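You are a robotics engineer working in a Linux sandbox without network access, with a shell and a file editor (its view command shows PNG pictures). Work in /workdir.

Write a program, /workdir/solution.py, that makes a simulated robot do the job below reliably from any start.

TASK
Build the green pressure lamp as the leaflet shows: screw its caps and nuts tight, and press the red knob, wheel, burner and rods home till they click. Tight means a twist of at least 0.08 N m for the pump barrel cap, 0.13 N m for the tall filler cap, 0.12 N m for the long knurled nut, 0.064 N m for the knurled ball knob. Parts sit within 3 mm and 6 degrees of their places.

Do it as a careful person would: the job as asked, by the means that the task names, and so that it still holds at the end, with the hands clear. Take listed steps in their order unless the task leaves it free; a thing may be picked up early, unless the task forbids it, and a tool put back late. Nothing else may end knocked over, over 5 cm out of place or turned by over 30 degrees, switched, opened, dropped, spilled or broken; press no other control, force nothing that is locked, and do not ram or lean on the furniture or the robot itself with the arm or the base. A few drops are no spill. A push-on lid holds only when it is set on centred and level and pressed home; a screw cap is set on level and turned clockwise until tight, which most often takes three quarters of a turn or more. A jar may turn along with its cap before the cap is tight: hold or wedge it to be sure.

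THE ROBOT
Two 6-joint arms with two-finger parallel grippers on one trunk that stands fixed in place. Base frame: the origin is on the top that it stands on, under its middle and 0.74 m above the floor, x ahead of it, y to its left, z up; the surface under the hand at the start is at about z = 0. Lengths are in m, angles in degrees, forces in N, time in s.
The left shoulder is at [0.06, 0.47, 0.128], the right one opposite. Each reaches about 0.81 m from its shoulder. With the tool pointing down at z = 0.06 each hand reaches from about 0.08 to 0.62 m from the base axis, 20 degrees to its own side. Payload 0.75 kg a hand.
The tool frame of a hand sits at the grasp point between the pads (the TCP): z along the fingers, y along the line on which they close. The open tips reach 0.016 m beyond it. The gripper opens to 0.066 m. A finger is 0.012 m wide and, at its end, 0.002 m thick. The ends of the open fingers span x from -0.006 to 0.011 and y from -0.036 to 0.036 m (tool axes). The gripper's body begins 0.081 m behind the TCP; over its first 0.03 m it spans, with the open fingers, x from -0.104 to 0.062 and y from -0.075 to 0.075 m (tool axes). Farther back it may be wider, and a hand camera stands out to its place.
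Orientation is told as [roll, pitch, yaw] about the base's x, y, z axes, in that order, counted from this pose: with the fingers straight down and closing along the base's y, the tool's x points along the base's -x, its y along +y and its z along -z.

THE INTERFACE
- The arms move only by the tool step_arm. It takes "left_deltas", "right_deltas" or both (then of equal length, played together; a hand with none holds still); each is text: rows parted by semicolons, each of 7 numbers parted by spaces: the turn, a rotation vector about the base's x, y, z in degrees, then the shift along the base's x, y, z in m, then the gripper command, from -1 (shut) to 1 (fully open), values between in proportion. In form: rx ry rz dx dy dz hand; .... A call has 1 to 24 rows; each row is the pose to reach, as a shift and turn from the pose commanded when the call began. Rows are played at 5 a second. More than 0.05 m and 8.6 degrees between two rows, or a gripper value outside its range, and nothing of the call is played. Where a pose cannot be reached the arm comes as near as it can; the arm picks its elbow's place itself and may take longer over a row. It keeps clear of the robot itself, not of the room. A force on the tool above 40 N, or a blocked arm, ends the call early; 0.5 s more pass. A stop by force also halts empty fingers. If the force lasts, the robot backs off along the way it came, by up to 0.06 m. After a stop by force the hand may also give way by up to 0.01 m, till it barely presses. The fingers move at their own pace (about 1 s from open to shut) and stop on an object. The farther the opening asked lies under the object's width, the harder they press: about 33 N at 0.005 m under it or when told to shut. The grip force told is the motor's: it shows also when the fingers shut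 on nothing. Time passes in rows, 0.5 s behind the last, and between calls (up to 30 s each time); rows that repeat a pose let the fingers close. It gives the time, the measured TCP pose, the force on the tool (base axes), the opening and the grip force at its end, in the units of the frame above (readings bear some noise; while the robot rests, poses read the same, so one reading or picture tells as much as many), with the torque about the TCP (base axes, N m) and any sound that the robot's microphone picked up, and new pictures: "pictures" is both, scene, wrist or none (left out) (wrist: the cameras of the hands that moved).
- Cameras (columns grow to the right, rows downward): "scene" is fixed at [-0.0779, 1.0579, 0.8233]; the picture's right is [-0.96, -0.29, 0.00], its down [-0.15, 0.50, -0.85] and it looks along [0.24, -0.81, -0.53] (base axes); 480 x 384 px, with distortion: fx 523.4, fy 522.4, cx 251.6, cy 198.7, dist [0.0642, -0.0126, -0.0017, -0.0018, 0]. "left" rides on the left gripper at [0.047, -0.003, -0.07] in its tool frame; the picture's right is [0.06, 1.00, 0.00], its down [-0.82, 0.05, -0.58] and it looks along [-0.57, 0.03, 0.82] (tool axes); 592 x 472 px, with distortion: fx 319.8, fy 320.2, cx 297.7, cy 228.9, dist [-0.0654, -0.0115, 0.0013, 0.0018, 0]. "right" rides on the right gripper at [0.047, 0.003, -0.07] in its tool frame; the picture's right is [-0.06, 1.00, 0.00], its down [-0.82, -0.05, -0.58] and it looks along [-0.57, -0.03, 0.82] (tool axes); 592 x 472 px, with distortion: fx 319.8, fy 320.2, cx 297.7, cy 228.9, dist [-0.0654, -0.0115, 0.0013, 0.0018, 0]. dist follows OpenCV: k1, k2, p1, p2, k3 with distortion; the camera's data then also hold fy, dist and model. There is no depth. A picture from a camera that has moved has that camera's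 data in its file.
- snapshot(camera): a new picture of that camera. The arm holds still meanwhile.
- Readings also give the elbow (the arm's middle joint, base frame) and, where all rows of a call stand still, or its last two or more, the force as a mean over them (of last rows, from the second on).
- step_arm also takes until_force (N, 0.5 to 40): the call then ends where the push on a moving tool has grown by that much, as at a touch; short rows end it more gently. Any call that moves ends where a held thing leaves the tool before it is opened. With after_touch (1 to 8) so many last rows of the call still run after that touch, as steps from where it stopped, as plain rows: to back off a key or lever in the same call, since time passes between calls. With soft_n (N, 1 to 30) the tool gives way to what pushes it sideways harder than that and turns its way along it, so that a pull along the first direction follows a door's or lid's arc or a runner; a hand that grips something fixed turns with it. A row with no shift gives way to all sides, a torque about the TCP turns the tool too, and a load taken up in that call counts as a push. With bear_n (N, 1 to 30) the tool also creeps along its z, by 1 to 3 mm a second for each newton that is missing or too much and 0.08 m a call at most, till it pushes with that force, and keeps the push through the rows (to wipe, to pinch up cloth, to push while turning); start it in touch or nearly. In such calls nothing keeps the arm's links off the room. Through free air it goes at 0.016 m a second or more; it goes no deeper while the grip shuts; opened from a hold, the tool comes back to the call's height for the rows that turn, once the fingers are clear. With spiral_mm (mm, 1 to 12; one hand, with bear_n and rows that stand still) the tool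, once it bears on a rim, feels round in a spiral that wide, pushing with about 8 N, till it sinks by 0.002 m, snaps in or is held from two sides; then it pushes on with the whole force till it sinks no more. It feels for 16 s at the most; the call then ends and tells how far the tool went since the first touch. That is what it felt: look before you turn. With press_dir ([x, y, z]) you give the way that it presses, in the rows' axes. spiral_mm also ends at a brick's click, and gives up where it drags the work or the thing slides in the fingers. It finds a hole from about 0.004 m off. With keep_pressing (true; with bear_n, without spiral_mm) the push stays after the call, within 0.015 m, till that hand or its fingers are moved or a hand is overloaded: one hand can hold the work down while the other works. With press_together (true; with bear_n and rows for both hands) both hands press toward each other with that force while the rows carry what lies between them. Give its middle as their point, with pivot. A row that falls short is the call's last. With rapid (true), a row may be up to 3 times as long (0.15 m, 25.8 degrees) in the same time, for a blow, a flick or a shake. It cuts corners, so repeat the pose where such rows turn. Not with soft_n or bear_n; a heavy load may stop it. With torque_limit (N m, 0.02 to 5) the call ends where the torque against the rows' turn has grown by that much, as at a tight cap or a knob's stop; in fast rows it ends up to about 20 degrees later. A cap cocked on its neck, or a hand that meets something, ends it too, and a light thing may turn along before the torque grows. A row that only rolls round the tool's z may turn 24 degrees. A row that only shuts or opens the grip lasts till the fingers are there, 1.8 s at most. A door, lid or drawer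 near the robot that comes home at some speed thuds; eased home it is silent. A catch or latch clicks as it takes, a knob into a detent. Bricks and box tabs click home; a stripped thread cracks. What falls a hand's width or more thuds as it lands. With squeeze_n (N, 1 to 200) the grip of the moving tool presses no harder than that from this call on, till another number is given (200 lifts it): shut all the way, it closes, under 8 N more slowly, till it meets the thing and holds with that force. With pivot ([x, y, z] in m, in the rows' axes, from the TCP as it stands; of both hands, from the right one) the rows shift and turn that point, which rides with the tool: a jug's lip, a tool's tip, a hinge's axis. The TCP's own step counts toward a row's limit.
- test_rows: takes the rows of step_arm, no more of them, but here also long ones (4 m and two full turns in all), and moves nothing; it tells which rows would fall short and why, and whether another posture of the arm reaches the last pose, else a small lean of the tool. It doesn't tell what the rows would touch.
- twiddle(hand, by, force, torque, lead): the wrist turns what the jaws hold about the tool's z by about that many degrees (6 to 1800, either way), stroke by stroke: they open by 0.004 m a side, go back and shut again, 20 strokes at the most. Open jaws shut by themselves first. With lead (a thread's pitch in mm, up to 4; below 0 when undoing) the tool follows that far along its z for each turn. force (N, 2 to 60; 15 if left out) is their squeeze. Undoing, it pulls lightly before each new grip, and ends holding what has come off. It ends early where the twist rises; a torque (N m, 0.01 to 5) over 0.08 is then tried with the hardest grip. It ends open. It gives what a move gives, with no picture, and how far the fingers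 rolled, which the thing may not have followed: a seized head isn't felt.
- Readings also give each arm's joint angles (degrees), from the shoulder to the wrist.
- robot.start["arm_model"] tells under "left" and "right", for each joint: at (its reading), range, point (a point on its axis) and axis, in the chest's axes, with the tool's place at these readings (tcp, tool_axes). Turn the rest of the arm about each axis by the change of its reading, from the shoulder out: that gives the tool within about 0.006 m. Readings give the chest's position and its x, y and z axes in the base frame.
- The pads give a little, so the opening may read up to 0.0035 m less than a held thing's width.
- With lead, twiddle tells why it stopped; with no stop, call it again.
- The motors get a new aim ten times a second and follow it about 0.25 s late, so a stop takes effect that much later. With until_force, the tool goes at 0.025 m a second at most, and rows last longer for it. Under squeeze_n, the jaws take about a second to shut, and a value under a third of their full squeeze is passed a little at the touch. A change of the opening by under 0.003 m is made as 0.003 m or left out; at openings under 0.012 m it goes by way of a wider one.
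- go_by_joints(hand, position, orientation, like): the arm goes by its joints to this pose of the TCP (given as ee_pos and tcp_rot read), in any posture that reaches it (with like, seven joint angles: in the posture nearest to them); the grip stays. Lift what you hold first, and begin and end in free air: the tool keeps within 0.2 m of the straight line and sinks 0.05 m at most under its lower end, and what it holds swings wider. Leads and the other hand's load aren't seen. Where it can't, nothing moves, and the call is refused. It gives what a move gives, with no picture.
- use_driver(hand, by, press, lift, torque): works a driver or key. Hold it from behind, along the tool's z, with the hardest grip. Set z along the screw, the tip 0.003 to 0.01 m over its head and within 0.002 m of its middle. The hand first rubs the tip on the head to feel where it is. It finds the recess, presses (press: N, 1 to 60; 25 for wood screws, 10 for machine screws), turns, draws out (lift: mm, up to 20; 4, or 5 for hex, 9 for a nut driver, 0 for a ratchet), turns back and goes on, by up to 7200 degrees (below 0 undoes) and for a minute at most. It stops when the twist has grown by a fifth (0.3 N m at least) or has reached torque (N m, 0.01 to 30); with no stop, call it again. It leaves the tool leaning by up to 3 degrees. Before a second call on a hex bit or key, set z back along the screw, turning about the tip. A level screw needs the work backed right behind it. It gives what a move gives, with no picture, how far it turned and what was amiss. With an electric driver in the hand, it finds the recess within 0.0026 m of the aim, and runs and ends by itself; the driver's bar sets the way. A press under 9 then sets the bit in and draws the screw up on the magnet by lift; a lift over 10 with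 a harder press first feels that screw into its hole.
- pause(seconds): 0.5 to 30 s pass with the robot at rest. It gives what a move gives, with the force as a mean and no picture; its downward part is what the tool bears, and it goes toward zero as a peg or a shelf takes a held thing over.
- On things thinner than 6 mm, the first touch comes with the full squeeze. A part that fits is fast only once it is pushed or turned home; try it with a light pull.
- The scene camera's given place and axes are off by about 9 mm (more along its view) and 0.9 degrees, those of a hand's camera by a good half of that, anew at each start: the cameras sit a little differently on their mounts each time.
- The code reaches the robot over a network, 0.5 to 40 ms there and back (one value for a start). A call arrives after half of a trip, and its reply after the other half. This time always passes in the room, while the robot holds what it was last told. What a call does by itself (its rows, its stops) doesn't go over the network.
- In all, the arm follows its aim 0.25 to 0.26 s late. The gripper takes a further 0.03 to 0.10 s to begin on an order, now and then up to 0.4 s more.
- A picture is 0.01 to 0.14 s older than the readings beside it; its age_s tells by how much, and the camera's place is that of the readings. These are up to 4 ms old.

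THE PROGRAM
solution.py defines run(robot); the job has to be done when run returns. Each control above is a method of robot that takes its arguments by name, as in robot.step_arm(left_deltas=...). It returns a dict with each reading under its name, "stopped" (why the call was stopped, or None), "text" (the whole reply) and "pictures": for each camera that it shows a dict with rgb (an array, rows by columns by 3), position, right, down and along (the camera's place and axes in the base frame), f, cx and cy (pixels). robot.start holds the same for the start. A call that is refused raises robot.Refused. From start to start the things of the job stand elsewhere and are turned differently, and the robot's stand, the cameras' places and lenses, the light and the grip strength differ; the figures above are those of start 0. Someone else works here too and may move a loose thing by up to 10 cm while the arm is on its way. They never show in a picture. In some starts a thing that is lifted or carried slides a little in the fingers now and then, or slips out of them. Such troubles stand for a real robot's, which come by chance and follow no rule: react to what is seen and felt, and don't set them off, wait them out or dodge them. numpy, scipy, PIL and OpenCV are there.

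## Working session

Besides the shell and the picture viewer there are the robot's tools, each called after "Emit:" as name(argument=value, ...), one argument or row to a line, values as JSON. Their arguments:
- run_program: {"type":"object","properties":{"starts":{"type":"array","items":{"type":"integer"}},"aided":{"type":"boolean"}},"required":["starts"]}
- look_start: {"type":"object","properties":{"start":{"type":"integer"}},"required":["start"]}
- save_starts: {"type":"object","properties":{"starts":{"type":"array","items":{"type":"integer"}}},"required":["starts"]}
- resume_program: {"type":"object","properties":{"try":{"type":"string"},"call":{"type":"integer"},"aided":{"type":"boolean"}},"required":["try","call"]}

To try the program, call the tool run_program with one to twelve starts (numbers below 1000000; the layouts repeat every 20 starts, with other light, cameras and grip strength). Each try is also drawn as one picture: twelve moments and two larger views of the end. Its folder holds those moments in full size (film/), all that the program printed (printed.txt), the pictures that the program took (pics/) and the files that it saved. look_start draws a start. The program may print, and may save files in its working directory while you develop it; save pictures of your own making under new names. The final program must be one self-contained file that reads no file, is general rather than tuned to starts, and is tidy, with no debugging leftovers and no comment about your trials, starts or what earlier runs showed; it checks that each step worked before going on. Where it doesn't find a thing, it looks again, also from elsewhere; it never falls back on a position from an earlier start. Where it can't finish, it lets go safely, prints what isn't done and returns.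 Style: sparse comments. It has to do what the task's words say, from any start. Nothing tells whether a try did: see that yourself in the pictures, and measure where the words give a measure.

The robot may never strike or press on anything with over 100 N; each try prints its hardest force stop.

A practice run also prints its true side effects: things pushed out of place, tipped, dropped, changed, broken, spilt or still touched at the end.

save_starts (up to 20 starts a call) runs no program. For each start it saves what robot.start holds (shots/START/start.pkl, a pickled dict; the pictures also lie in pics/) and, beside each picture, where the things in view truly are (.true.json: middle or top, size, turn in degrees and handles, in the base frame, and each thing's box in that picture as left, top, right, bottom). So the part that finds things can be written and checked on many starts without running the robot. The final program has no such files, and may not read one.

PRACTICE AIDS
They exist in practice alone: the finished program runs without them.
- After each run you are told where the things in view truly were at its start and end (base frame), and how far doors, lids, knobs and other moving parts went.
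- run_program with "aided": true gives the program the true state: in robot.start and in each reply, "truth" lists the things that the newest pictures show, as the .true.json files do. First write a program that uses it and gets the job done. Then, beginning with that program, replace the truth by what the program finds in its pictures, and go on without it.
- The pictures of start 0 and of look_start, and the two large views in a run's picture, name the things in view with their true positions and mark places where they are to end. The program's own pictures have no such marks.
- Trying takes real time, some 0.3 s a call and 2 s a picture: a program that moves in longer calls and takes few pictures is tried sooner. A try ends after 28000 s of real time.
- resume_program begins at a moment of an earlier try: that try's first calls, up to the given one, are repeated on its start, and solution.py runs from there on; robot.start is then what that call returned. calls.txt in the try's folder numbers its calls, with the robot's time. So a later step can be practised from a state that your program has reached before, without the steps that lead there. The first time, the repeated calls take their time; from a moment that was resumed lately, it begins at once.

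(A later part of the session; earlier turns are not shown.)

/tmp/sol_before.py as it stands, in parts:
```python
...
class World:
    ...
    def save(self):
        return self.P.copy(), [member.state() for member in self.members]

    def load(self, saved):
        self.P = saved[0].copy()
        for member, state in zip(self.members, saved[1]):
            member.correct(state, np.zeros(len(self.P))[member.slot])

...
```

```bash
cd /workdir/dev; cat pb_job.py; cat p4_arm.py
```

```text
# ---------------------------------------------------------------- the job

TRIES = 10


def free_hand(arm, step):
    """Gets the hand out of whatever it was at. What it holds is put down at a station, or else right where it is."""
    world, part, grip = arm.world, arm.held, step.grip
    relax(arm)
    if part is not None and grip.holds(arm):
        try:
            line(arm, shifted(arm.T, (unthread(world, step) + 1 * MM) * Z), 8 * MM)
            return move(world, step, choose(world, step, direct=False))
        except Trouble:
            if arm.held is not None and grip.holds(arm):
                lower(arm, shifted(arm.T, -arm.T[2, 3] * Z), PAD)
                release(arm, grip, world.board)
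    if arm.held is not None:
        arm.held = None
        world.lose(part)
    if arm.hand < -0.99:
        arm.grip(max(arm.opening + 6 * MM, grip.loose))
    if Room(arm).margins(arm.q[None], arm.opening)[0] < 0.7 * WIDE:
        withdraw(arm)


def set_in(world, step):
    """Takes the part a stage nearer to its place; returns whether it rests there."""
    if step.name not in world.things:
        seek(world, step)
    part = world.things[step.name]
    if part.parent not in world.arms:
        if not part.firm or (part.parent is None and (part.T[2, 2] < 0.9 or part.name == 'ball')):
            inspect(world, part)
        if step.rests(world):
            return True
    try:
        plan = choose(world, step)
    except Trouble:
        if part.parent in world.arms:
            raise
        step = step.makeshift(2 * part.middle[2])
        plan = choose(world, step)
    move(world, step, plan)
    part.firm = part.firm and (step.rests(world) or part.parent is world.board)
    return part.firm and step.rests(world)


def advance(world, step):
    """Does the next thing for this part; returns whether the part is done."""
    if step.ledge and world.clicked() and step.name in world.things:
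        world.fixed.add(step.name)
        # A rod that has clicked home on its way, in another rod's socket, changes places with that one.
        foot = world.things[step.name].T[:3, 3]
        owner = min((s for s in STEPS if s.grip is step.grip), key=lambda s: norm(s.place.pose(world)[:3, 3] - foot))
        owner.place, step.place = step.place, owner.place
    if step.name not in world.fixed and not set_in(world, step):
        return False
    step.settle(world, step.deeper)
    if step.ledge and (world.popped() if step.twist else not world.clicked()):
        press(world, step)
    if step.twist:
        screw(world, step)
    step.settle(world, 0)
    return True


def build_in(world, step):
    world.sounds.clear()
    world.setbacks = 0
    for _ in range(TRIES):
        try:
            if advance(world, step):
                return True
        except world.troubles as trouble:
            print(f'{step.name}: {trouble}')
            say('TROUBLE', trouble, '' if isinstance(trouble, Trouble) else traceback.format_exc())  #D
            world.setbacks += 1
            world.kit[step.name].firm = False
            for arm in sorted(world.arms, key=lambda arm: arm.held is None):
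                with contextlib.suppress(*world.troubles):
                    free_hand(arm, step)
            if world.setbacks % 2 == 0 and not any(arm.held for arm in world.arms):
                with contextlib.suppress(*world.troubles):
                    review(world)
    return False


def run(robot):
    world, todo = World(robot), list(STEPS)
    try:
        survey(world)
        while todo and build_in(world, todo[0]):
            todo.pop(0)
    except world.troubles as trouble:
        print(trouble)
    for arm in world.arms:
        with contextlib.suppress(*world.troubles):
            park(arm)
    print('Not done: ' + ', '.join(step.name for step in todo) if todo else 'The lamp is built.')


# ---------------------------------------------------------------- arms (in axes at the shoulder)

UPPER, KINK, FORE, TOOL = np.hypot(0.0595, 0.3), np.arctan2(0.0595, 0.3), 0.3, 0.1998
LIMITS = np.array([(-74, -45, 28, -140, 20, -166), (74, 66, 168, 140, 121, 166)]) * DEG
OPEN, HARD = 0.066, 200


def spins(axis, a):
    K = np.cross(np.eye(3), axis)
    return np.eye(3) + np.sin(a)[..., None, None] * K + (1 - np.cos(a))[..., None, None] * (K @ K)


def frames(t, R):
    T = np.zeros(np.broadcast_shapes(t.shape[:-1], R.shape[:-2]) + (4, 4))
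    T[..., :3, :3], T[..., :3, 3], T[..., 3, 3] = R, t, 1
    return T


def chain(Q):
    """The tool's poses at the joint angles Q, with the joints' points and axes."""
    R, p, points, axes = np.eye(3), np.zeros(Q.shape[:-1] + (3,)), [], []
    links = [(0, 0, 0), (0.0595, 0, 0.3), (0, 0, FORE), (0, 0, 0), (0, 0, 0), (0, 0, TOOL)]
    for j, (axis, link) in enumerate(zip((Z, Y, Y, Z, Y, Z), links)):
        R = R @ spins(axis, Q[..., j])
        points.append(p)
        axes.append(R @ axis)
        p = p + R @ link
    return frames(p, R), np.stack(points, -2), np.stack(axes, -2)


def jacobian(q):
    T, points, axes = chain(q)
    return T, np.c_[np.cross(axes, T[:3, 3] - points), axes].T


def angles(T):
    """The joint angles for tool poses, elbow up and wrist bent down; NaN out of reach."""
    w = T[..., :3, 3] - TOOL * T[..., :3, 2]
    far, slope = norm(w, axis=-1), np.arctan2(np.hypot(w[..., 0], w[..., 1]), w[..., 2])
    with np.errstate(invalid='ignore'):
        upper = slope - np.arccos((UPPER ** 2 + far ** 2 - FORE ** 2) / (2 * UPPER * far)) - KINK
        fore = slope + np.arccos((FORE ** 2 + far ** 2 - UPPER ** 2) / (2 * FORE * far))
    waist = np.arctan2(w[..., 1], w[..., 0])
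    M = spins(Y, -fore) @ spins(Z, -waist) @ T[..., :3, :3]
    return np.stack([waist, upper, fore - upper, np.arctan2(M[..., 1, 2], M[..., 0, 2]),
                     np.arccos(M[..., 2, 2].clip(-1, 1)), np.arctan2(M[..., 2, 1], -M[..., 2, 0])], -1)


def loads(Q):
    """The lever of the hand's weight about each joint."""
    T, points, axes = chain(Q)
    return -np.cross(axes, (T[..., :3, 3] - 0.11 * T[..., :3, 2])[..., None, :] - points)[..., 2]


def read_pose(position, rpy):
    return frame(position, Rotation.from_euler('xyz', rpy, degrees=True).as_matrix() @ np.diag([-1.0, 1, -1]))


class Arm:
    """One arm: its readings, what has been learnt of their errors, and its commands."""

    BASE, ZERO, SAG, MOUNT, DRIFT = (slice(k, k + 6) for k in range(0, 30, 6))
    WANDER = spread(0.35, 0.1)
    UNKNOWN = block_diag(spread([6, 3, 2], 0.4), np.diag([0.1, 0.8, 0.8, 3, 3, 3.5]) ** 2 * DEG ** 2,
                         np.diag([0.01, 0.6, 1.2, 2, 2, 0.01]) ** 2 * DEG ** 2, spread([6, 6, 9], 0.6), WANDER)

    def __init__(self, world, side, start):
        self.world, self.side, self.slot = world, side, None
        self.shoulder = np.array(start['arm_model'][side]['point'][1]) + np.round(start['chest position'], 3)
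        self.signs = np.array([-1, 1, 1, -1, 1, -1]) if side == 'left' else np.ones(6)
        self.errors, self.wood = np.zeros(30), (4.78, 0.235, -0.415)
        self.q = self.other = None
        self.hand, self.held, self.sure = 1.0, None, False
        self.slack = self.idle = np.zeros(6)
        self.friction = np.array([(0, 0, 0.14, 0), (0, -2.7, 0.3, 1.8), (-0.35, 0, 0.5, 0),
                                  (0, -3, 0.13, 0), (-0.1, 0, 0.22, 0), (0, 0, 0.2, 0)]) * DEG
        self.doubt = np.array([np.diag([0.1, 0.3, 0.08, 0.3]), np.diag([0.3, 1, 0.3, 0.7]), np.diag([0.4, 0.5, 0.2, 0.3]),
                               *[np.diag([0.1, 1, 0.08, 0.3])] * 3]) ** 2 * DEG ** 2
        self.fingers = [Thing('finger', FINGERS[k], parent=self) for k in (-1, 1)]
        self.body, self.forearm = Thing('hand', HAND, parent=self), Thing('forearm', FOREARM)
        self.read(start)
        self.command = chain(self.q + self.lag(self.q)[0])[0]
        camera = start['pictures'][side]
        self.mount = inv(read_pose(start[side + '_ee_pos'], start[side + '_tcp_rot'])) @ frame(
            camera['position'], np.array([camera['right'], camera['down'], camera['along']]).T)
        self.mount[:3, :3] = rot(rotvec(self.mount[:3, :3]))

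    def read(self, reply):
        q = np.array(reply[self.side + '_joint angles'])[[0, 1, 3, 4, 5, 6]] * self.signs * DEG
        self.reading = shifted(read_pose(reply[self.side + '_ee_pos'], reply[self.side + '_tcp_rot']), -self.shoulder)
        T, J = jacobian(q)
        weight = np.r_[np.full(3, 1 / (0.07 * MM)), np.full(3, 1 / (0.04 * DEG))]
        J, e = J * weight[:, None], gap(self.reading, T) * weight
        q = q + np.linalg.solve(J.T @ J + np.eye(6) / (0.04 * DEG) ** 2, J.T @ e)
        self.travel = 0 if self.q is None else norm(q - self.q)
        self.q, self.opening = q, reply[self.side + '_opening']
        self.force, self.moment = (np.array(reply[self.side + key]) for key in ('_force', '_moment'))
        for thing, k in zip(self.fingers, (-1, 1)):
            thing.local = frame(k * Y * self.opening / 2)
        self.correct(self.errors, 0)

    def state(self):
        return self.errors

    def correct(self, state, d):
        self.errors = e = state + d
        self.base = nudge(frame(self.shoulder), e[self.BASE])
        self.load = loads(self.q)
        T, self.J = jacobian(self.q + e[self.ZERO] + e[self.SAG] * self.load)
        self.T = nudge(self.base @ T, e[self.DRIFT])

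    def sway(self, n):
        A, L = np.zeros((6, n)), lever(self.T[:3, 3])
        J = L @ np.kron(np.eye(2), self.base[:3, :3]) @ self.J
        A[:, self.slot] = np.c_[lever(self.base[:3, 3]), J, J * self.load, np.zeros((6, 6)), L]
        return A

    def camera(self):
        return self.T @ nudge(self.mount, self.errors[self.MOUNT])

    def camera_sway(self, n):
        A = self.sway(n)
        A[:, self.slot][:, self.MOUNT] = carry(self.T) @ lever(self.mount[:3, 3])
        return A

    def posed(self, Q):
        """The tool's true poses and the joints' points at the readings Q."""
        T, points, _ = chain(Q + self.errors[self.ZERO] + self.errors[self.SAG] * loads(Q))
        return self.base @ T, apply(self.base, points)

    def bulk(self, q, opening):
        """The fingers, hand and forearm at a posture, as things that hide others."""
        T, joints = self.posed(q)
        fingers = [thing.at(T @ frame(k * Y * opening / 2)) for thing, k in zip(self.fingers, (-1, 1))]
        return [*fingers, self.body.at(T), self.forearm.at(frame(joints[2], swing(Z, unit(joints[3] - joints[2]))))]

    def solve(self, T):
        """The readings at which the tool truly has the poses T."""
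        drift = self.errors[self.DRIFT]
        Q = angles(inv(self.base) @ frames(T[..., :3, 3] - drift[:3], rot(-drift[3:]) @ T[..., :3, :3]))
        Q = Q - self.errors[self.ZERO]
        return Q - self.errors[self.SAG] * loads(Q - self.errors[self.SAG] * loads(Q))

    def lag(self, Q):
        """How far the joints hang behind their command, and how far friction holds them either way."""
        g = loads(Q)
        a, b, c, d = self.friction.T
        return a + b * g, np.maximum(c + d * np.abs(g), 0.05 * DEG)

    def surplus(self):
        """How far the command leads the joints beyond their lag and friction."""
        middle, play = self.lag(self.q)
        return np.nan_to_num(angles(self.command) - self.q - middle - self.slack * play)

    def learn(self, ways):
        lead = np.nan_to_num(angles(self.command) - self.q)
        for j in np.flatnonzero(ways):
            h = np.array([1, self.load[j], ways[j], ways[j] * abs(self.load[j])])
            gain = self.doubt[j] @ h / (h @ self.doubt[j] @ h + (0.25 * DEG) ** 2)
            self.friction[j] += gain * np.clip(lead[j] - h @ self.friction[j], -0.7 * DEG, 0.7 * DEG)
            self.doubt[j] -= np.outer(gain, h @ self.doubt[j])

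    def send(self, poses, **options):
        """Commands the poses, one a row or more. Returns whether the arm was let through."""
        poses = self.split(poses)
        for k in range(0, len(poses), 24):
            steps = [gap(T, self.command) for T in poses[k:k + 24]]
            rows = ['%.3f %.3f %.3f %.5f %.5f %.5f %.4f' % (*d[3:] / DEG, *d[:3], self.hand) for d in steps]
            reply = self.world.call('step_arm', **{self.side + '_deltas': '; '.join(rows)}, **options)
            self.command = poses[k:k + 24][-1]
            if reply['stopped'] or 'out of reach' in reply['text']:
                self.command, self.sure, self.slack, self.idle = self.reading, False, np.zeros(6), np.zeros(6)
                return False
        return True

    def grip(self, opening, **options):
        self.hand = 2 * np.clip(opening / OPEN, 0, 1) - 1
        self.send([self.command], **options)

    def follow(self, Q, stride=30 * MM, learn=False, pace=6.5 * DEG, **options):
        """Follows a joint path that begins where the arm is, leading each joint by its lag."""
        T = chain(Q)[0]
        turn = np.arccos(np.clip((np.einsum('nij,nij->n', T[1:, :3, :3], T[:-1, :3, :3]) - 1) / 2, -1, 1))
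        cost = np.maximum(norm(np.diff(T[:, :3, 3], axis=0), axis=1) / stride, turn / pace)
        cost = np.r_[0, np.cumsum(np.maximum(cost, np.abs(np.diff(Q, axis=0)).max(1) / (9 * DEG)))]
        n = max(1, int(np.ceil(cost[-1])))
        marks = np.linspace(0, cost[-1], n + 1)
        if n > 2:
            marks = np.r_[0, marks[1] / 3, marks[1:-1], marks[-1] - marks[1] / 3, marks[-1]]
        Q = np.array([np.interp(marks, cost, column) for column in Q.T]).T
        middle, play = self.lag(Q)
        slack, stuck, run, bias, aims = self.slack, Q[0], np.zeros(6), self.surplus(), []
        for k in range(1, len(Q)):
            moved = np.abs(Q[k] - stuck) > 0.04 * DEG
            way = np.where(moved, np.sign(Q[k] - stuck), slack)
            run = np.where(way == slack, run, 0) + (Q[k] - stuck) * moved
            slack, stuck = way, np.where(moved, Q[k], stuck)
            aims.append(Q[k] + middle[k] + slack * play[k] + bias * np.exp(-(norm(Q[k] - Q[0]) / 0.25) ** 2))
        if not self.send(chain(np.array(aims))[0], **options):
            return False
        self.slack = slack
        if learn and self.sure and norm(Q[-1] - Q[0]) > 0.25:
            self.learn(np.where(np.abs(run) > 1.5 * DEG, slack, 0))
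        return True

    def split(self, poses):
        """Puts in rows wherever a step would be too long."""
        out, last = [], self.command
        for T in poses:
            d = gap(T, last)
            rolls = norm(d[:3]) + norm(np.cross(d[3:], last[:3, 2])) < 1e-6
            n = int(max(norm(d[:3]) / 0.049, norm(d[3:]) / ((23 if rolls else 8.5) * DEG))) + 1
            out += [nudge(last, d * (k + 1) / n) for k in range(n)]
            last = T
        return out

    def anchor(self):
        """Makes the commanded pose known, by giving one outright."""
        q = self.q + self.lag(self.q)[0]
        T = shifted(chain(q)[0], self.shoulder)
        rpy = Rotation.from_matrix(T[:3, :3] @ np.diag([-1.0, 1, -1])).as_euler('xyz', degrees=True)
        try:
            self.world.call('go_by_joints', hand=self.side, position=T[:3, 3].tolist(), orientation=rpy.tolist(),
                            like=np.insert(q * self.signs / DEG, 2, 0).tolist())
        except self.world.robot.Refused:
            return
        self.command, self.sure, self.slack, self.idle = chain(q)[0], True, np.zeros(6), np.zeros(6)
```

```bash
cd /workdir/runs/022_start178; python - <<'E'
from PIL import Image, ImageDraw
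import json
N=['942_right','944_right','963_right','970_right','973_right','981_right','987_right','989_right','1020_right','1022_right','1047_right','1049_right','1079_right','1081_right','1221_right','1224_right']
sheet=Image.new('RGB',(4*444,4*354))
for i,n in enumerate(N):
    im=Image.open(f'pics/{n}.png').resize((444,354),Image.LANCZOS)
    ImageDraw.Draw(im).text((4,4),n,fill='yellow')
    sheet.paste(im,((i%4)*444,(i//4)*354))
    j=json.load(open(f'pics/{n}.json')); print(n,[round(x,3) for x in j['position']],[round(x,2) for x in j['along']])
sheet.save('/tmp/n.png')
E
cat /workdir/dev/p7_plan.py
```

```text
942_right [0.142, -0.296, 0.141] [0.04, 0.07, -1.0]
944_right [0.142, -0.295, 0.12] [0.03, 0.07, -1.0]
963_right [0.11, -0.26, 0.285] [0.46, 0.35, -0.82]
970_right [0.154, -0.317, 0.262] [0.18, 0.64, -0.75]
973_right [0.277, -0.236, 0.11] [-0.92, -0.07, -0.38]
981_right [0.134, -0.3, 0.146] [0.47, 0.46, -0.75]
987_right [0.158, -0.242, 0.134] [0.07, -0.09, -0.99]
989_right [0.157, -0.24, 0.113] [0.06, -0.1, -0.99]
1020_right [0.158, -0.242, 0.135] [0.07, -0.09, -0.99]
1022_right [0.157, -0.241, 0.115] [0.06, -0.09, -0.99]
1047_right [0.157, -0.242, 0.134] [0.06, -0.1, -0.99]
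1049_right [0.158, -0.241, 0.115] [0.07, -0.09, -0.99]
1079_right [0.158, -0.242, 0.134] [0.07, -0.1, -0.99]
1081_right [0.157, -0.241, 0.116] [0.07, -0.09, -0.99]
1221_right [0.158, -0.243, 0.134] [0.07, -0.09, -0.99]
1224_right [0.158, -0.241, 0.115] [0.06, -0.1, -0.99]


# ---------------------------------------------------------------- planning

LEAFLET = np.array([(0.255 + 0.65 * z, y, z) for y in np.arange(-0.2, 0.221, 0.03) for z in np.arange(0, 0.25, 0.03)])
HOUSING = [(0, 0, 0.082), *itertools.product((-0.055, 0.055), (-0.055, 0.055), (0.04,))]
HAND_CLOUD = np.vstack([hull.cloud(15 * MM) for hull in HAND])
STRAIN = np.array([1.0, 1.0, 0.8, 0.5, 0.4, 0.25])
REST = np.array([-20, -15, 75, 0, 105, 0]) * DEG
WIDE = 15 * MM


def floor(P):
    """The height of the board, of the table, or of the clutter that may lie at the board's ends."""
    x, y = P[..., 0], np.abs(P[..., 1])
    return np.where(y > 0.45, 0.08, np.where((np.abs(x - 0.03) < 0.162) & (y < 0.413), BOARD_TOP * MM, 0))


def strain(Q):
    """How near the joints are to their limits, from 0 upward; infinite beyond them."""
    room = np.nan_to_num(np.minimum(Q - LIMITS[0], LIMITS[1] - Q), nan=-1)
    stretch = 5 * np.exp(-np.abs(Q[..., 2] - LIMITS[0, 2]) / (13 * DEG))
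    return np.where(room.min(-1) > 0, np.exp(-np.abs(room) / (10 * DEG)).sum(-1) + stretch, np.inf)


def between(A, B, pitch=4 * MM):
    """Poses along the straight line from A to B."""
    d = gap(B, A)
    return np.array([nudge(A, d * s) for s in np.linspace(0, 1, 2 + int(max(norm(d[:3]), 0.1 * norm(d[3:])) / pitch))])


class Room:
    """What one arm has to keep clear of, as points with radii."""

    def __init__(self, arm, skip=(), close=(), postures=()):
        """The things in close may be come near to; postures are those that the other arm is going to take."""
        self.arm, other, world = arm, arm.other, arm.world
        foot = apply(arm.base, -arm.shoulder)
        groups = [(LEAFLET, 0.02), (np.linspace(foot, foot + 0.7 * Z, 24), 0.055)]
        groups += [(apply(a.base, np.linspace((x, y, -0.1), (x, y, 0), 6)), radius)
                   for a in (arm, other) for x, y, radius in HOUSING]
        groups += [(apply(t.T, t.cloud), 0) for t in world.things.values() if t not in (*skip, *close, arm.held)]
        groups += [(apply(step.place.pose(world), world.kit[step.name].cloud), 0) for step in STEPS
                   if step.name in world.last_seen and step.name not in world.things]
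        for q in [other.q] * (other not in skip) + [q for q in postures if np.isfinite(q).all()]:
            T, joints = other.posed(q)
            groups += [(apply(T, HAND_CLOUD), 0.01), *[(apply(T @ t.local, t.cloud[::2]), 0.003) for t in other.fingers],
                       (np.linspace(joints[1:3], joints[2:4], 12).reshape(-1, 3), 0.055)]
        self.strict = sum(len(points) for points, _ in groups)
        groups += [(apply(t.T, t.cloud), 0) for t in close]
        self.points = np.vstack([points for points, _ in groups]).astype(np.float32)
        self.radii = np.concatenate([np.full(len(points), radius) for points, radius in groups])
        self.tree = cKDTree(self.points)

    def margins(self, Q, opening, load=None):
        """How far the hand and its load (points in the tool's axes) stay clear at each posture."""
        margins = np.full(len(Q), -1.0)
        valid = np.flatnonzero(np.isfinite(strain(Q)))
        for k in np.array_split(valid, len(valid) // 24 + 1) if len(valid) else ():
            margins[k] = self.measure(*self.arm.posed(Q[k]), opening, load)
        return margins

    def measure(self, T, joints, opening, load):
        t, R = T[:, None, :3, 3], T[:, :3, :3]
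        corners = np.vstack([h.corners for h in HAND] +
                            [h.corners + side * Y * opening / 2 for side in (-1, 1) for h in FINGERS[side]])
        corners = corners @ R.swapaxes(1, 2) + t
        out = corners[..., 2] - floor(corners)
        out[:, -32:] += 4 * MM * (out[:, -32:] > 1.2 * MM) * (self.strict < len(self.points))
        out = np.minimum(out.min(1), 0.04)
        out = np.minimum.reduce([out, joints[:, 2, 1] + 0.53, joints[:, 3, 2] - 0.07, 0.21 - joints[:, 3, 0]])
        near = np.flatnonzero(((self.points > corners.min((0, 1)) - 0.08) & (self.points < corners.max((0, 1)) + 0.08)).all(1))
        local = (self.points[near] - t.astype(np.float32)) @ R.astype(np.float32)
        local[..., 1] = np.abs(local[..., 1])
        pose, k = np.nonzero((np.abs(local + np.float32([0.02, 0, 0.11])) < np.float32([0.15, 0.13, 0.17])).all(2))
        p, k = local[pose, k], near[k]
        far = np.minimum.reduce([(hull.planes[:, :3] @ (p - shift).T + hull.planes[:, 3:]).max(0) - spare
                                 for hulls, shift, spare in ((HAND, 0, 3 * MM), (FINGERS[1], Y * opening / 2, 0))
                                 for hull in hulls]) - self.radii[k]
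        np.minimum.at(out, pose, far + 5 * MM * (k >= self.strict) * (far > 0.7 * MM))
        links = np.linspace(joints[:, 2], joints[:, 3], 6, axis=1)
        groups = [(links, 0.045)] + ([] if load is None else [(load @ R.swapaxes(1, 2) + t, 0)])
        for points, radius in groups:
            far, k = self.tree.query(points, distance_upper_bound=radius + 0.05)
            far = np.minimum(far - self.radii[k % len(self.radii)], points[..., 2] - floor(points))
            out = np.minimum(out, far.min(1) - radius)
        return out

    def route(self, goal, opening, wide=WIDE):
        """A clear joint path from where the arm is: two random trees grow until they meet, then corners are cut."""
        arm = self.arm
        load = None if arm.held is None else apply(arm.held.local, arm.held.outline)
        ends = np.array([arm.q, goal]).clip(LIMITS[0] + 1e-3, LIMITS[1] - 1e-3)
        tight, tips = np.maximum(self.margins(ends, opening, load), -10 * MM), arm.posed(ends)[0][:, :3, 3]
        if not (np.abs(ends[1] - goal).max() < 3 * DEG and tight[1] > -1 * MM):
            raise Trouble(f'the {arm.side} arm has no room where it is to go')

        def leg(a, b):
            """The straight way from a toward b, as far as it is clear; near the ends it may be as tight as they are."""
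            Q = np.linspace(a, b, 2 + int(norm((b - a) * [0.7, 0.7, 0.5, 0.3, 0.3, 0.12]) / 0.008))
            away = norm(arm.posed(Q)[0][:, None, :3, 3] - tips, axis=2)
            need = np.minimum((tight - 1.5 * MM + 0.25 * np.maximum(away - 2 * np.abs(tight), 0)).min(1), wide)
            for k in range(1, len(Q), 12):
                blocked = np.flatnonzero(self.margins(Q[k:k + 12], opening, load) < need[k:k + 12])
                if len(blocked):
                    return Q[:max(k + blocked[0] - 1, 1)]
            return Q

        def grow(tree, target):
            branch = min(tree, key=lambda branch: norm((branch[-1] - target) * STRAIN))
            tree.append(np.r_[branch, leg(branch[-1], target)[1:]])
            return tree[-1][-1]

        trees = [[q[None]] for q in ends]
        for n, target in enumerate([ends[1], *self.samples(ends, 500)]):
            target = grow(trees[n % 2], target)
            if np.allclose(grow(trees[1 - n % 2], target), target):
                break
        else:
            if wide == WIDE and arm.held is not None:
                return self.route(goal, opening, 0.6 * WIDE)
            raise Trouble(f'the {arm.side} arm finds no clear way')
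        path = np.r_[trees[0][-1], trees[1][-1][-2::-1]]
        for _ in range(40 * (n > 0)):
            i, j = np.sort(RANDOM.integers(-5, len(path) + 5, 2).clip(0, len(path) - 1))
            cut = leg(path[i], path[j])
            if np.allclose(cut[-1], path[j]) and len(cut) <= j - i:
                path = np.r_[path[:i], cut, path[j + 1:]]
        return path

    def samples(self, ends, count):
        """Random postures between and round the ends, ever more widely strewn."""
        wild = np.linspace(0.4, 1.5, count)[:, None]
        Q = ends[0] + RANDOM.uniform(-0.5, 1.5, (count, 1)).clip(0, 1) * (ends[1] - ends[0])
        T = self.arm.posed(Q)[0]
        T[:, :3, 3] += wild * (RANDOM.normal((0, 0, 0.1), 0.08, (count, 3)) - 0.05 * T[:, :3, 2])
        moved = self.arm.solve(T)
        Q = Q + wild * RANDOM.normal([0, -20, -5, 0, 0, 0], [20, 15, 15, 8, 15, 15], Q.shape) * DEG
        Q = np.where(np.isfinite(strain(moved))[:, None] & (RANDOM.random((count, 1)) < 0.7), moved, Q)
        return Q[np.isfinite(strain(Q))]


def travel(arm, goal, opening=None):
    """Goes to a posture through free air. Fingers that are to open wider wait with it if they have no room yet."""
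    if opening is not None and opening < arm.opening - 5 * MM:
        arm.grip(opening)
    room, widest = Room(arm), max(arm.opening, opening or 0)
    cramped = widest > arm.opening + 2 * MM and room.margins(arm.q[None], widest)[0] < 8 * MM
    path = room.route(goal, arm.opening if cramped else widest)
    path[0] = arm.q
    if opening is not None and not cramped:
        arm.hand = 2 * opening / OPEN - 1
    if not arm.follow(path, 30 * MM if arm.held is None else 24 * MM, True):
        raise Trouble(f'the {arm.side} arm was stopped on its way')
    if cramped:
        arm.grip(opening)
    if room.margins(arm.q[None], arm.opening)[0] > 6 * MM:
        arm.anchor()


def park(arm):
    travel(arm, REST * [1 if arm.side == 'left' else -1, 1, 1, 1, 1, 1], OPEN)


def line(arm, goal, stride=15 * MM):
    """Moves the tool straight to a pose."""
    Q = arm.solve(between(arm.T, goal))
    if not np.isfinite(Q).all() or np.abs(np.diff(Q, axis=0)).max() > 20 * DEG:
        raise Trouble(f'the {arm.side} arm cannot reach that far')
    if not arm.follow(Q - Q[0] + arm.q, stride):
        raise Trouble(f'the {arm.side} arm was stopped')
    arm.idle, arm.sure = arm.surplus(), False


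def withdraw(arm):
    """Draws the open hand out from between the parts, upward or back along the fingers."""
    room, back, choices = Room(arm), -arm.T[:3, 2], []
    for way, length in itertools.product((Z, unit(Z + back), back), (0.03, 0.045, 0.06, 0.08)):
        goal = shifted(arm.T, way * length)
        margins = room.margins(arm.solve(between(arm.T, goal)), arm.opening)
        choices.append((min(margins[-1], WIDE) + 5 * min(margins.min() - margins[0], 0) - 0.03 * length, goal))
    line(arm, max(choices, key=lambda choice: choice[0])[1])


def creep(arm, goal, point):
    """One small move to the goal, minding most where a point of the tool gets to, and sparing joints that would
    have to turn back. Returns whether there was anything to gain."""
    weight = 1 / np.r_[0.15 * MM, 0.15 * MM, 0.5 * MM, 0.4 * DEG, 0.4 * DEG, 0.4 * DEG]
    e = weight * gap(goal @ frame(point), arm.T @ frame(point))
    J = weight[:, None] * lever(-arm.T[:3, :3] @ point) @ np.kron(np.eye(2), arm.base[:3, :3]) @ arm.J
    least, best = e @ e - 3, None
    for free in np.array(list(itertools.product((0, 1), repeat=6))[1:]):
        dq = np.linalg.solve((J * free).T @ (J * free) + np.eye(6) / DEG ** 2, (J * free).T @ e)
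        cost = norm(J @ dq - e) ** 2 + free @ ((np.sign(dq) != arm.slack) * [2, 30, 15, 2, 3, 1] + 0.2)
        if cost < least:
            least, best = cost, dq
    say('     creep', e / weight / np.r_[[MM] * 3, [DEG] * 3], None if best is None else best / DEG, arm.slack, arm.force)  #D
    if best is not None and not arm.follow(np.array([arm.q, arm.q + best]), 4 * MM):
        raise Trouble(f'the {arm.side} arm was stopped')
    return best is not None


def above(arm, goal, point):
    return apply(arm.T, point)[2] - apply(goal, point)[2]


def steer(arm, goal, point, steps=4, spare=1.2 * MM):
    """Creeps to the goal; the tool may stay under it by spare."""
    for _ in range(steps):
        height = above(arm, goal, point)
        if not creep(arm, shifted(goal, np.clip(height, -spare, 0) * Z), point):
            break


def lower(arm, goal, point):
    """Creeps down the upright line to the goal, or until the tool meets something; returns how far it fell short."""
    calm = max(arm.force[2], 3.0)
    for k in range(60):
        height = above(arm, goal, point)
        stride = min(height, 2.5 * MM) if height < 9 * MM or k < 2 else min(height - 6.5 * MM, 10 * MM)
        if height < 0.7 * MM or not creep(arm, shifted(goal, (height - stride) * Z), point):
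            break
        if height - above(arm, goal, point) > 0.7 * stride:
            calm = min(max(arm.force[2], 2.0), calm + 1.5)
        if arm.force[2] > calm + 6:
            break
    return above(arm, goal, point)


def sights(arm, target, distances, slopes):
    """Postures from which the camera sees the target clear of the fingers, with each one's line of sight."""
    grid = itertools.product(np.arange(0, 360, 15.0), slopes, (0, -35, 35, -70, 70, -110, 110), distances)
    way, slope, roll, far = (np.array(list(grid)) * [DEG, DEG, DEG, 1]).T
    V = spins(Z, way) @ spins(Y, np.pi / 2 + slope)
    R = V @ spins(Z, roll) @ rot(Y * 17 * DEG)
    Q = arm.solve(frames(target - far[:, None] * V[:, :, 2] - R @ arm.mount[:3, 3], R))
    k = np.isfinite(strain(Q))
    return Q[k], V[k, :, 2], far[k], roll[k]


def visit(arm, Q, cost, suits=None):
    """Goes to the cheapest of the postures Q that is clear and suits."""
    room = Room(arm)
    order = np.argsort(cost + 0.6 * strain(Q) + 0.15 * norm((Q - arm.q) * STRAIN, axis=1))[:1200]
    for k in np.array_split(order, len(order) // 24 + 1):
        for i in k[room.margins(Q[k], OPEN) > WIDE + 8 * MM]:
            if suits is None or suits(i):
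                return travel(arm, Q[i], OPEN)
    raise Trouble(f'the {arm.side} arm finds no place to look from')


def aim(arm, target, way, slope, far):
    """Points the camera at the target, as nearly as it can along that heading and slope (degrees)."""
    Q, lines, distance, roll = sights(arm, target, far * np.array([0.85, 1, 1.2]), slope + np.array([-24, -12, 0, 10]))
    wish = heading(way * DEG) * np.cos(slope * DEG) - Z * np.sin(slope * DEG)
    visit(arm, Q, 2 * norm(lines - wish, axis=1) + 2 * np.abs(distance / far - 1) + 0.3 * np.abs(roll))
```

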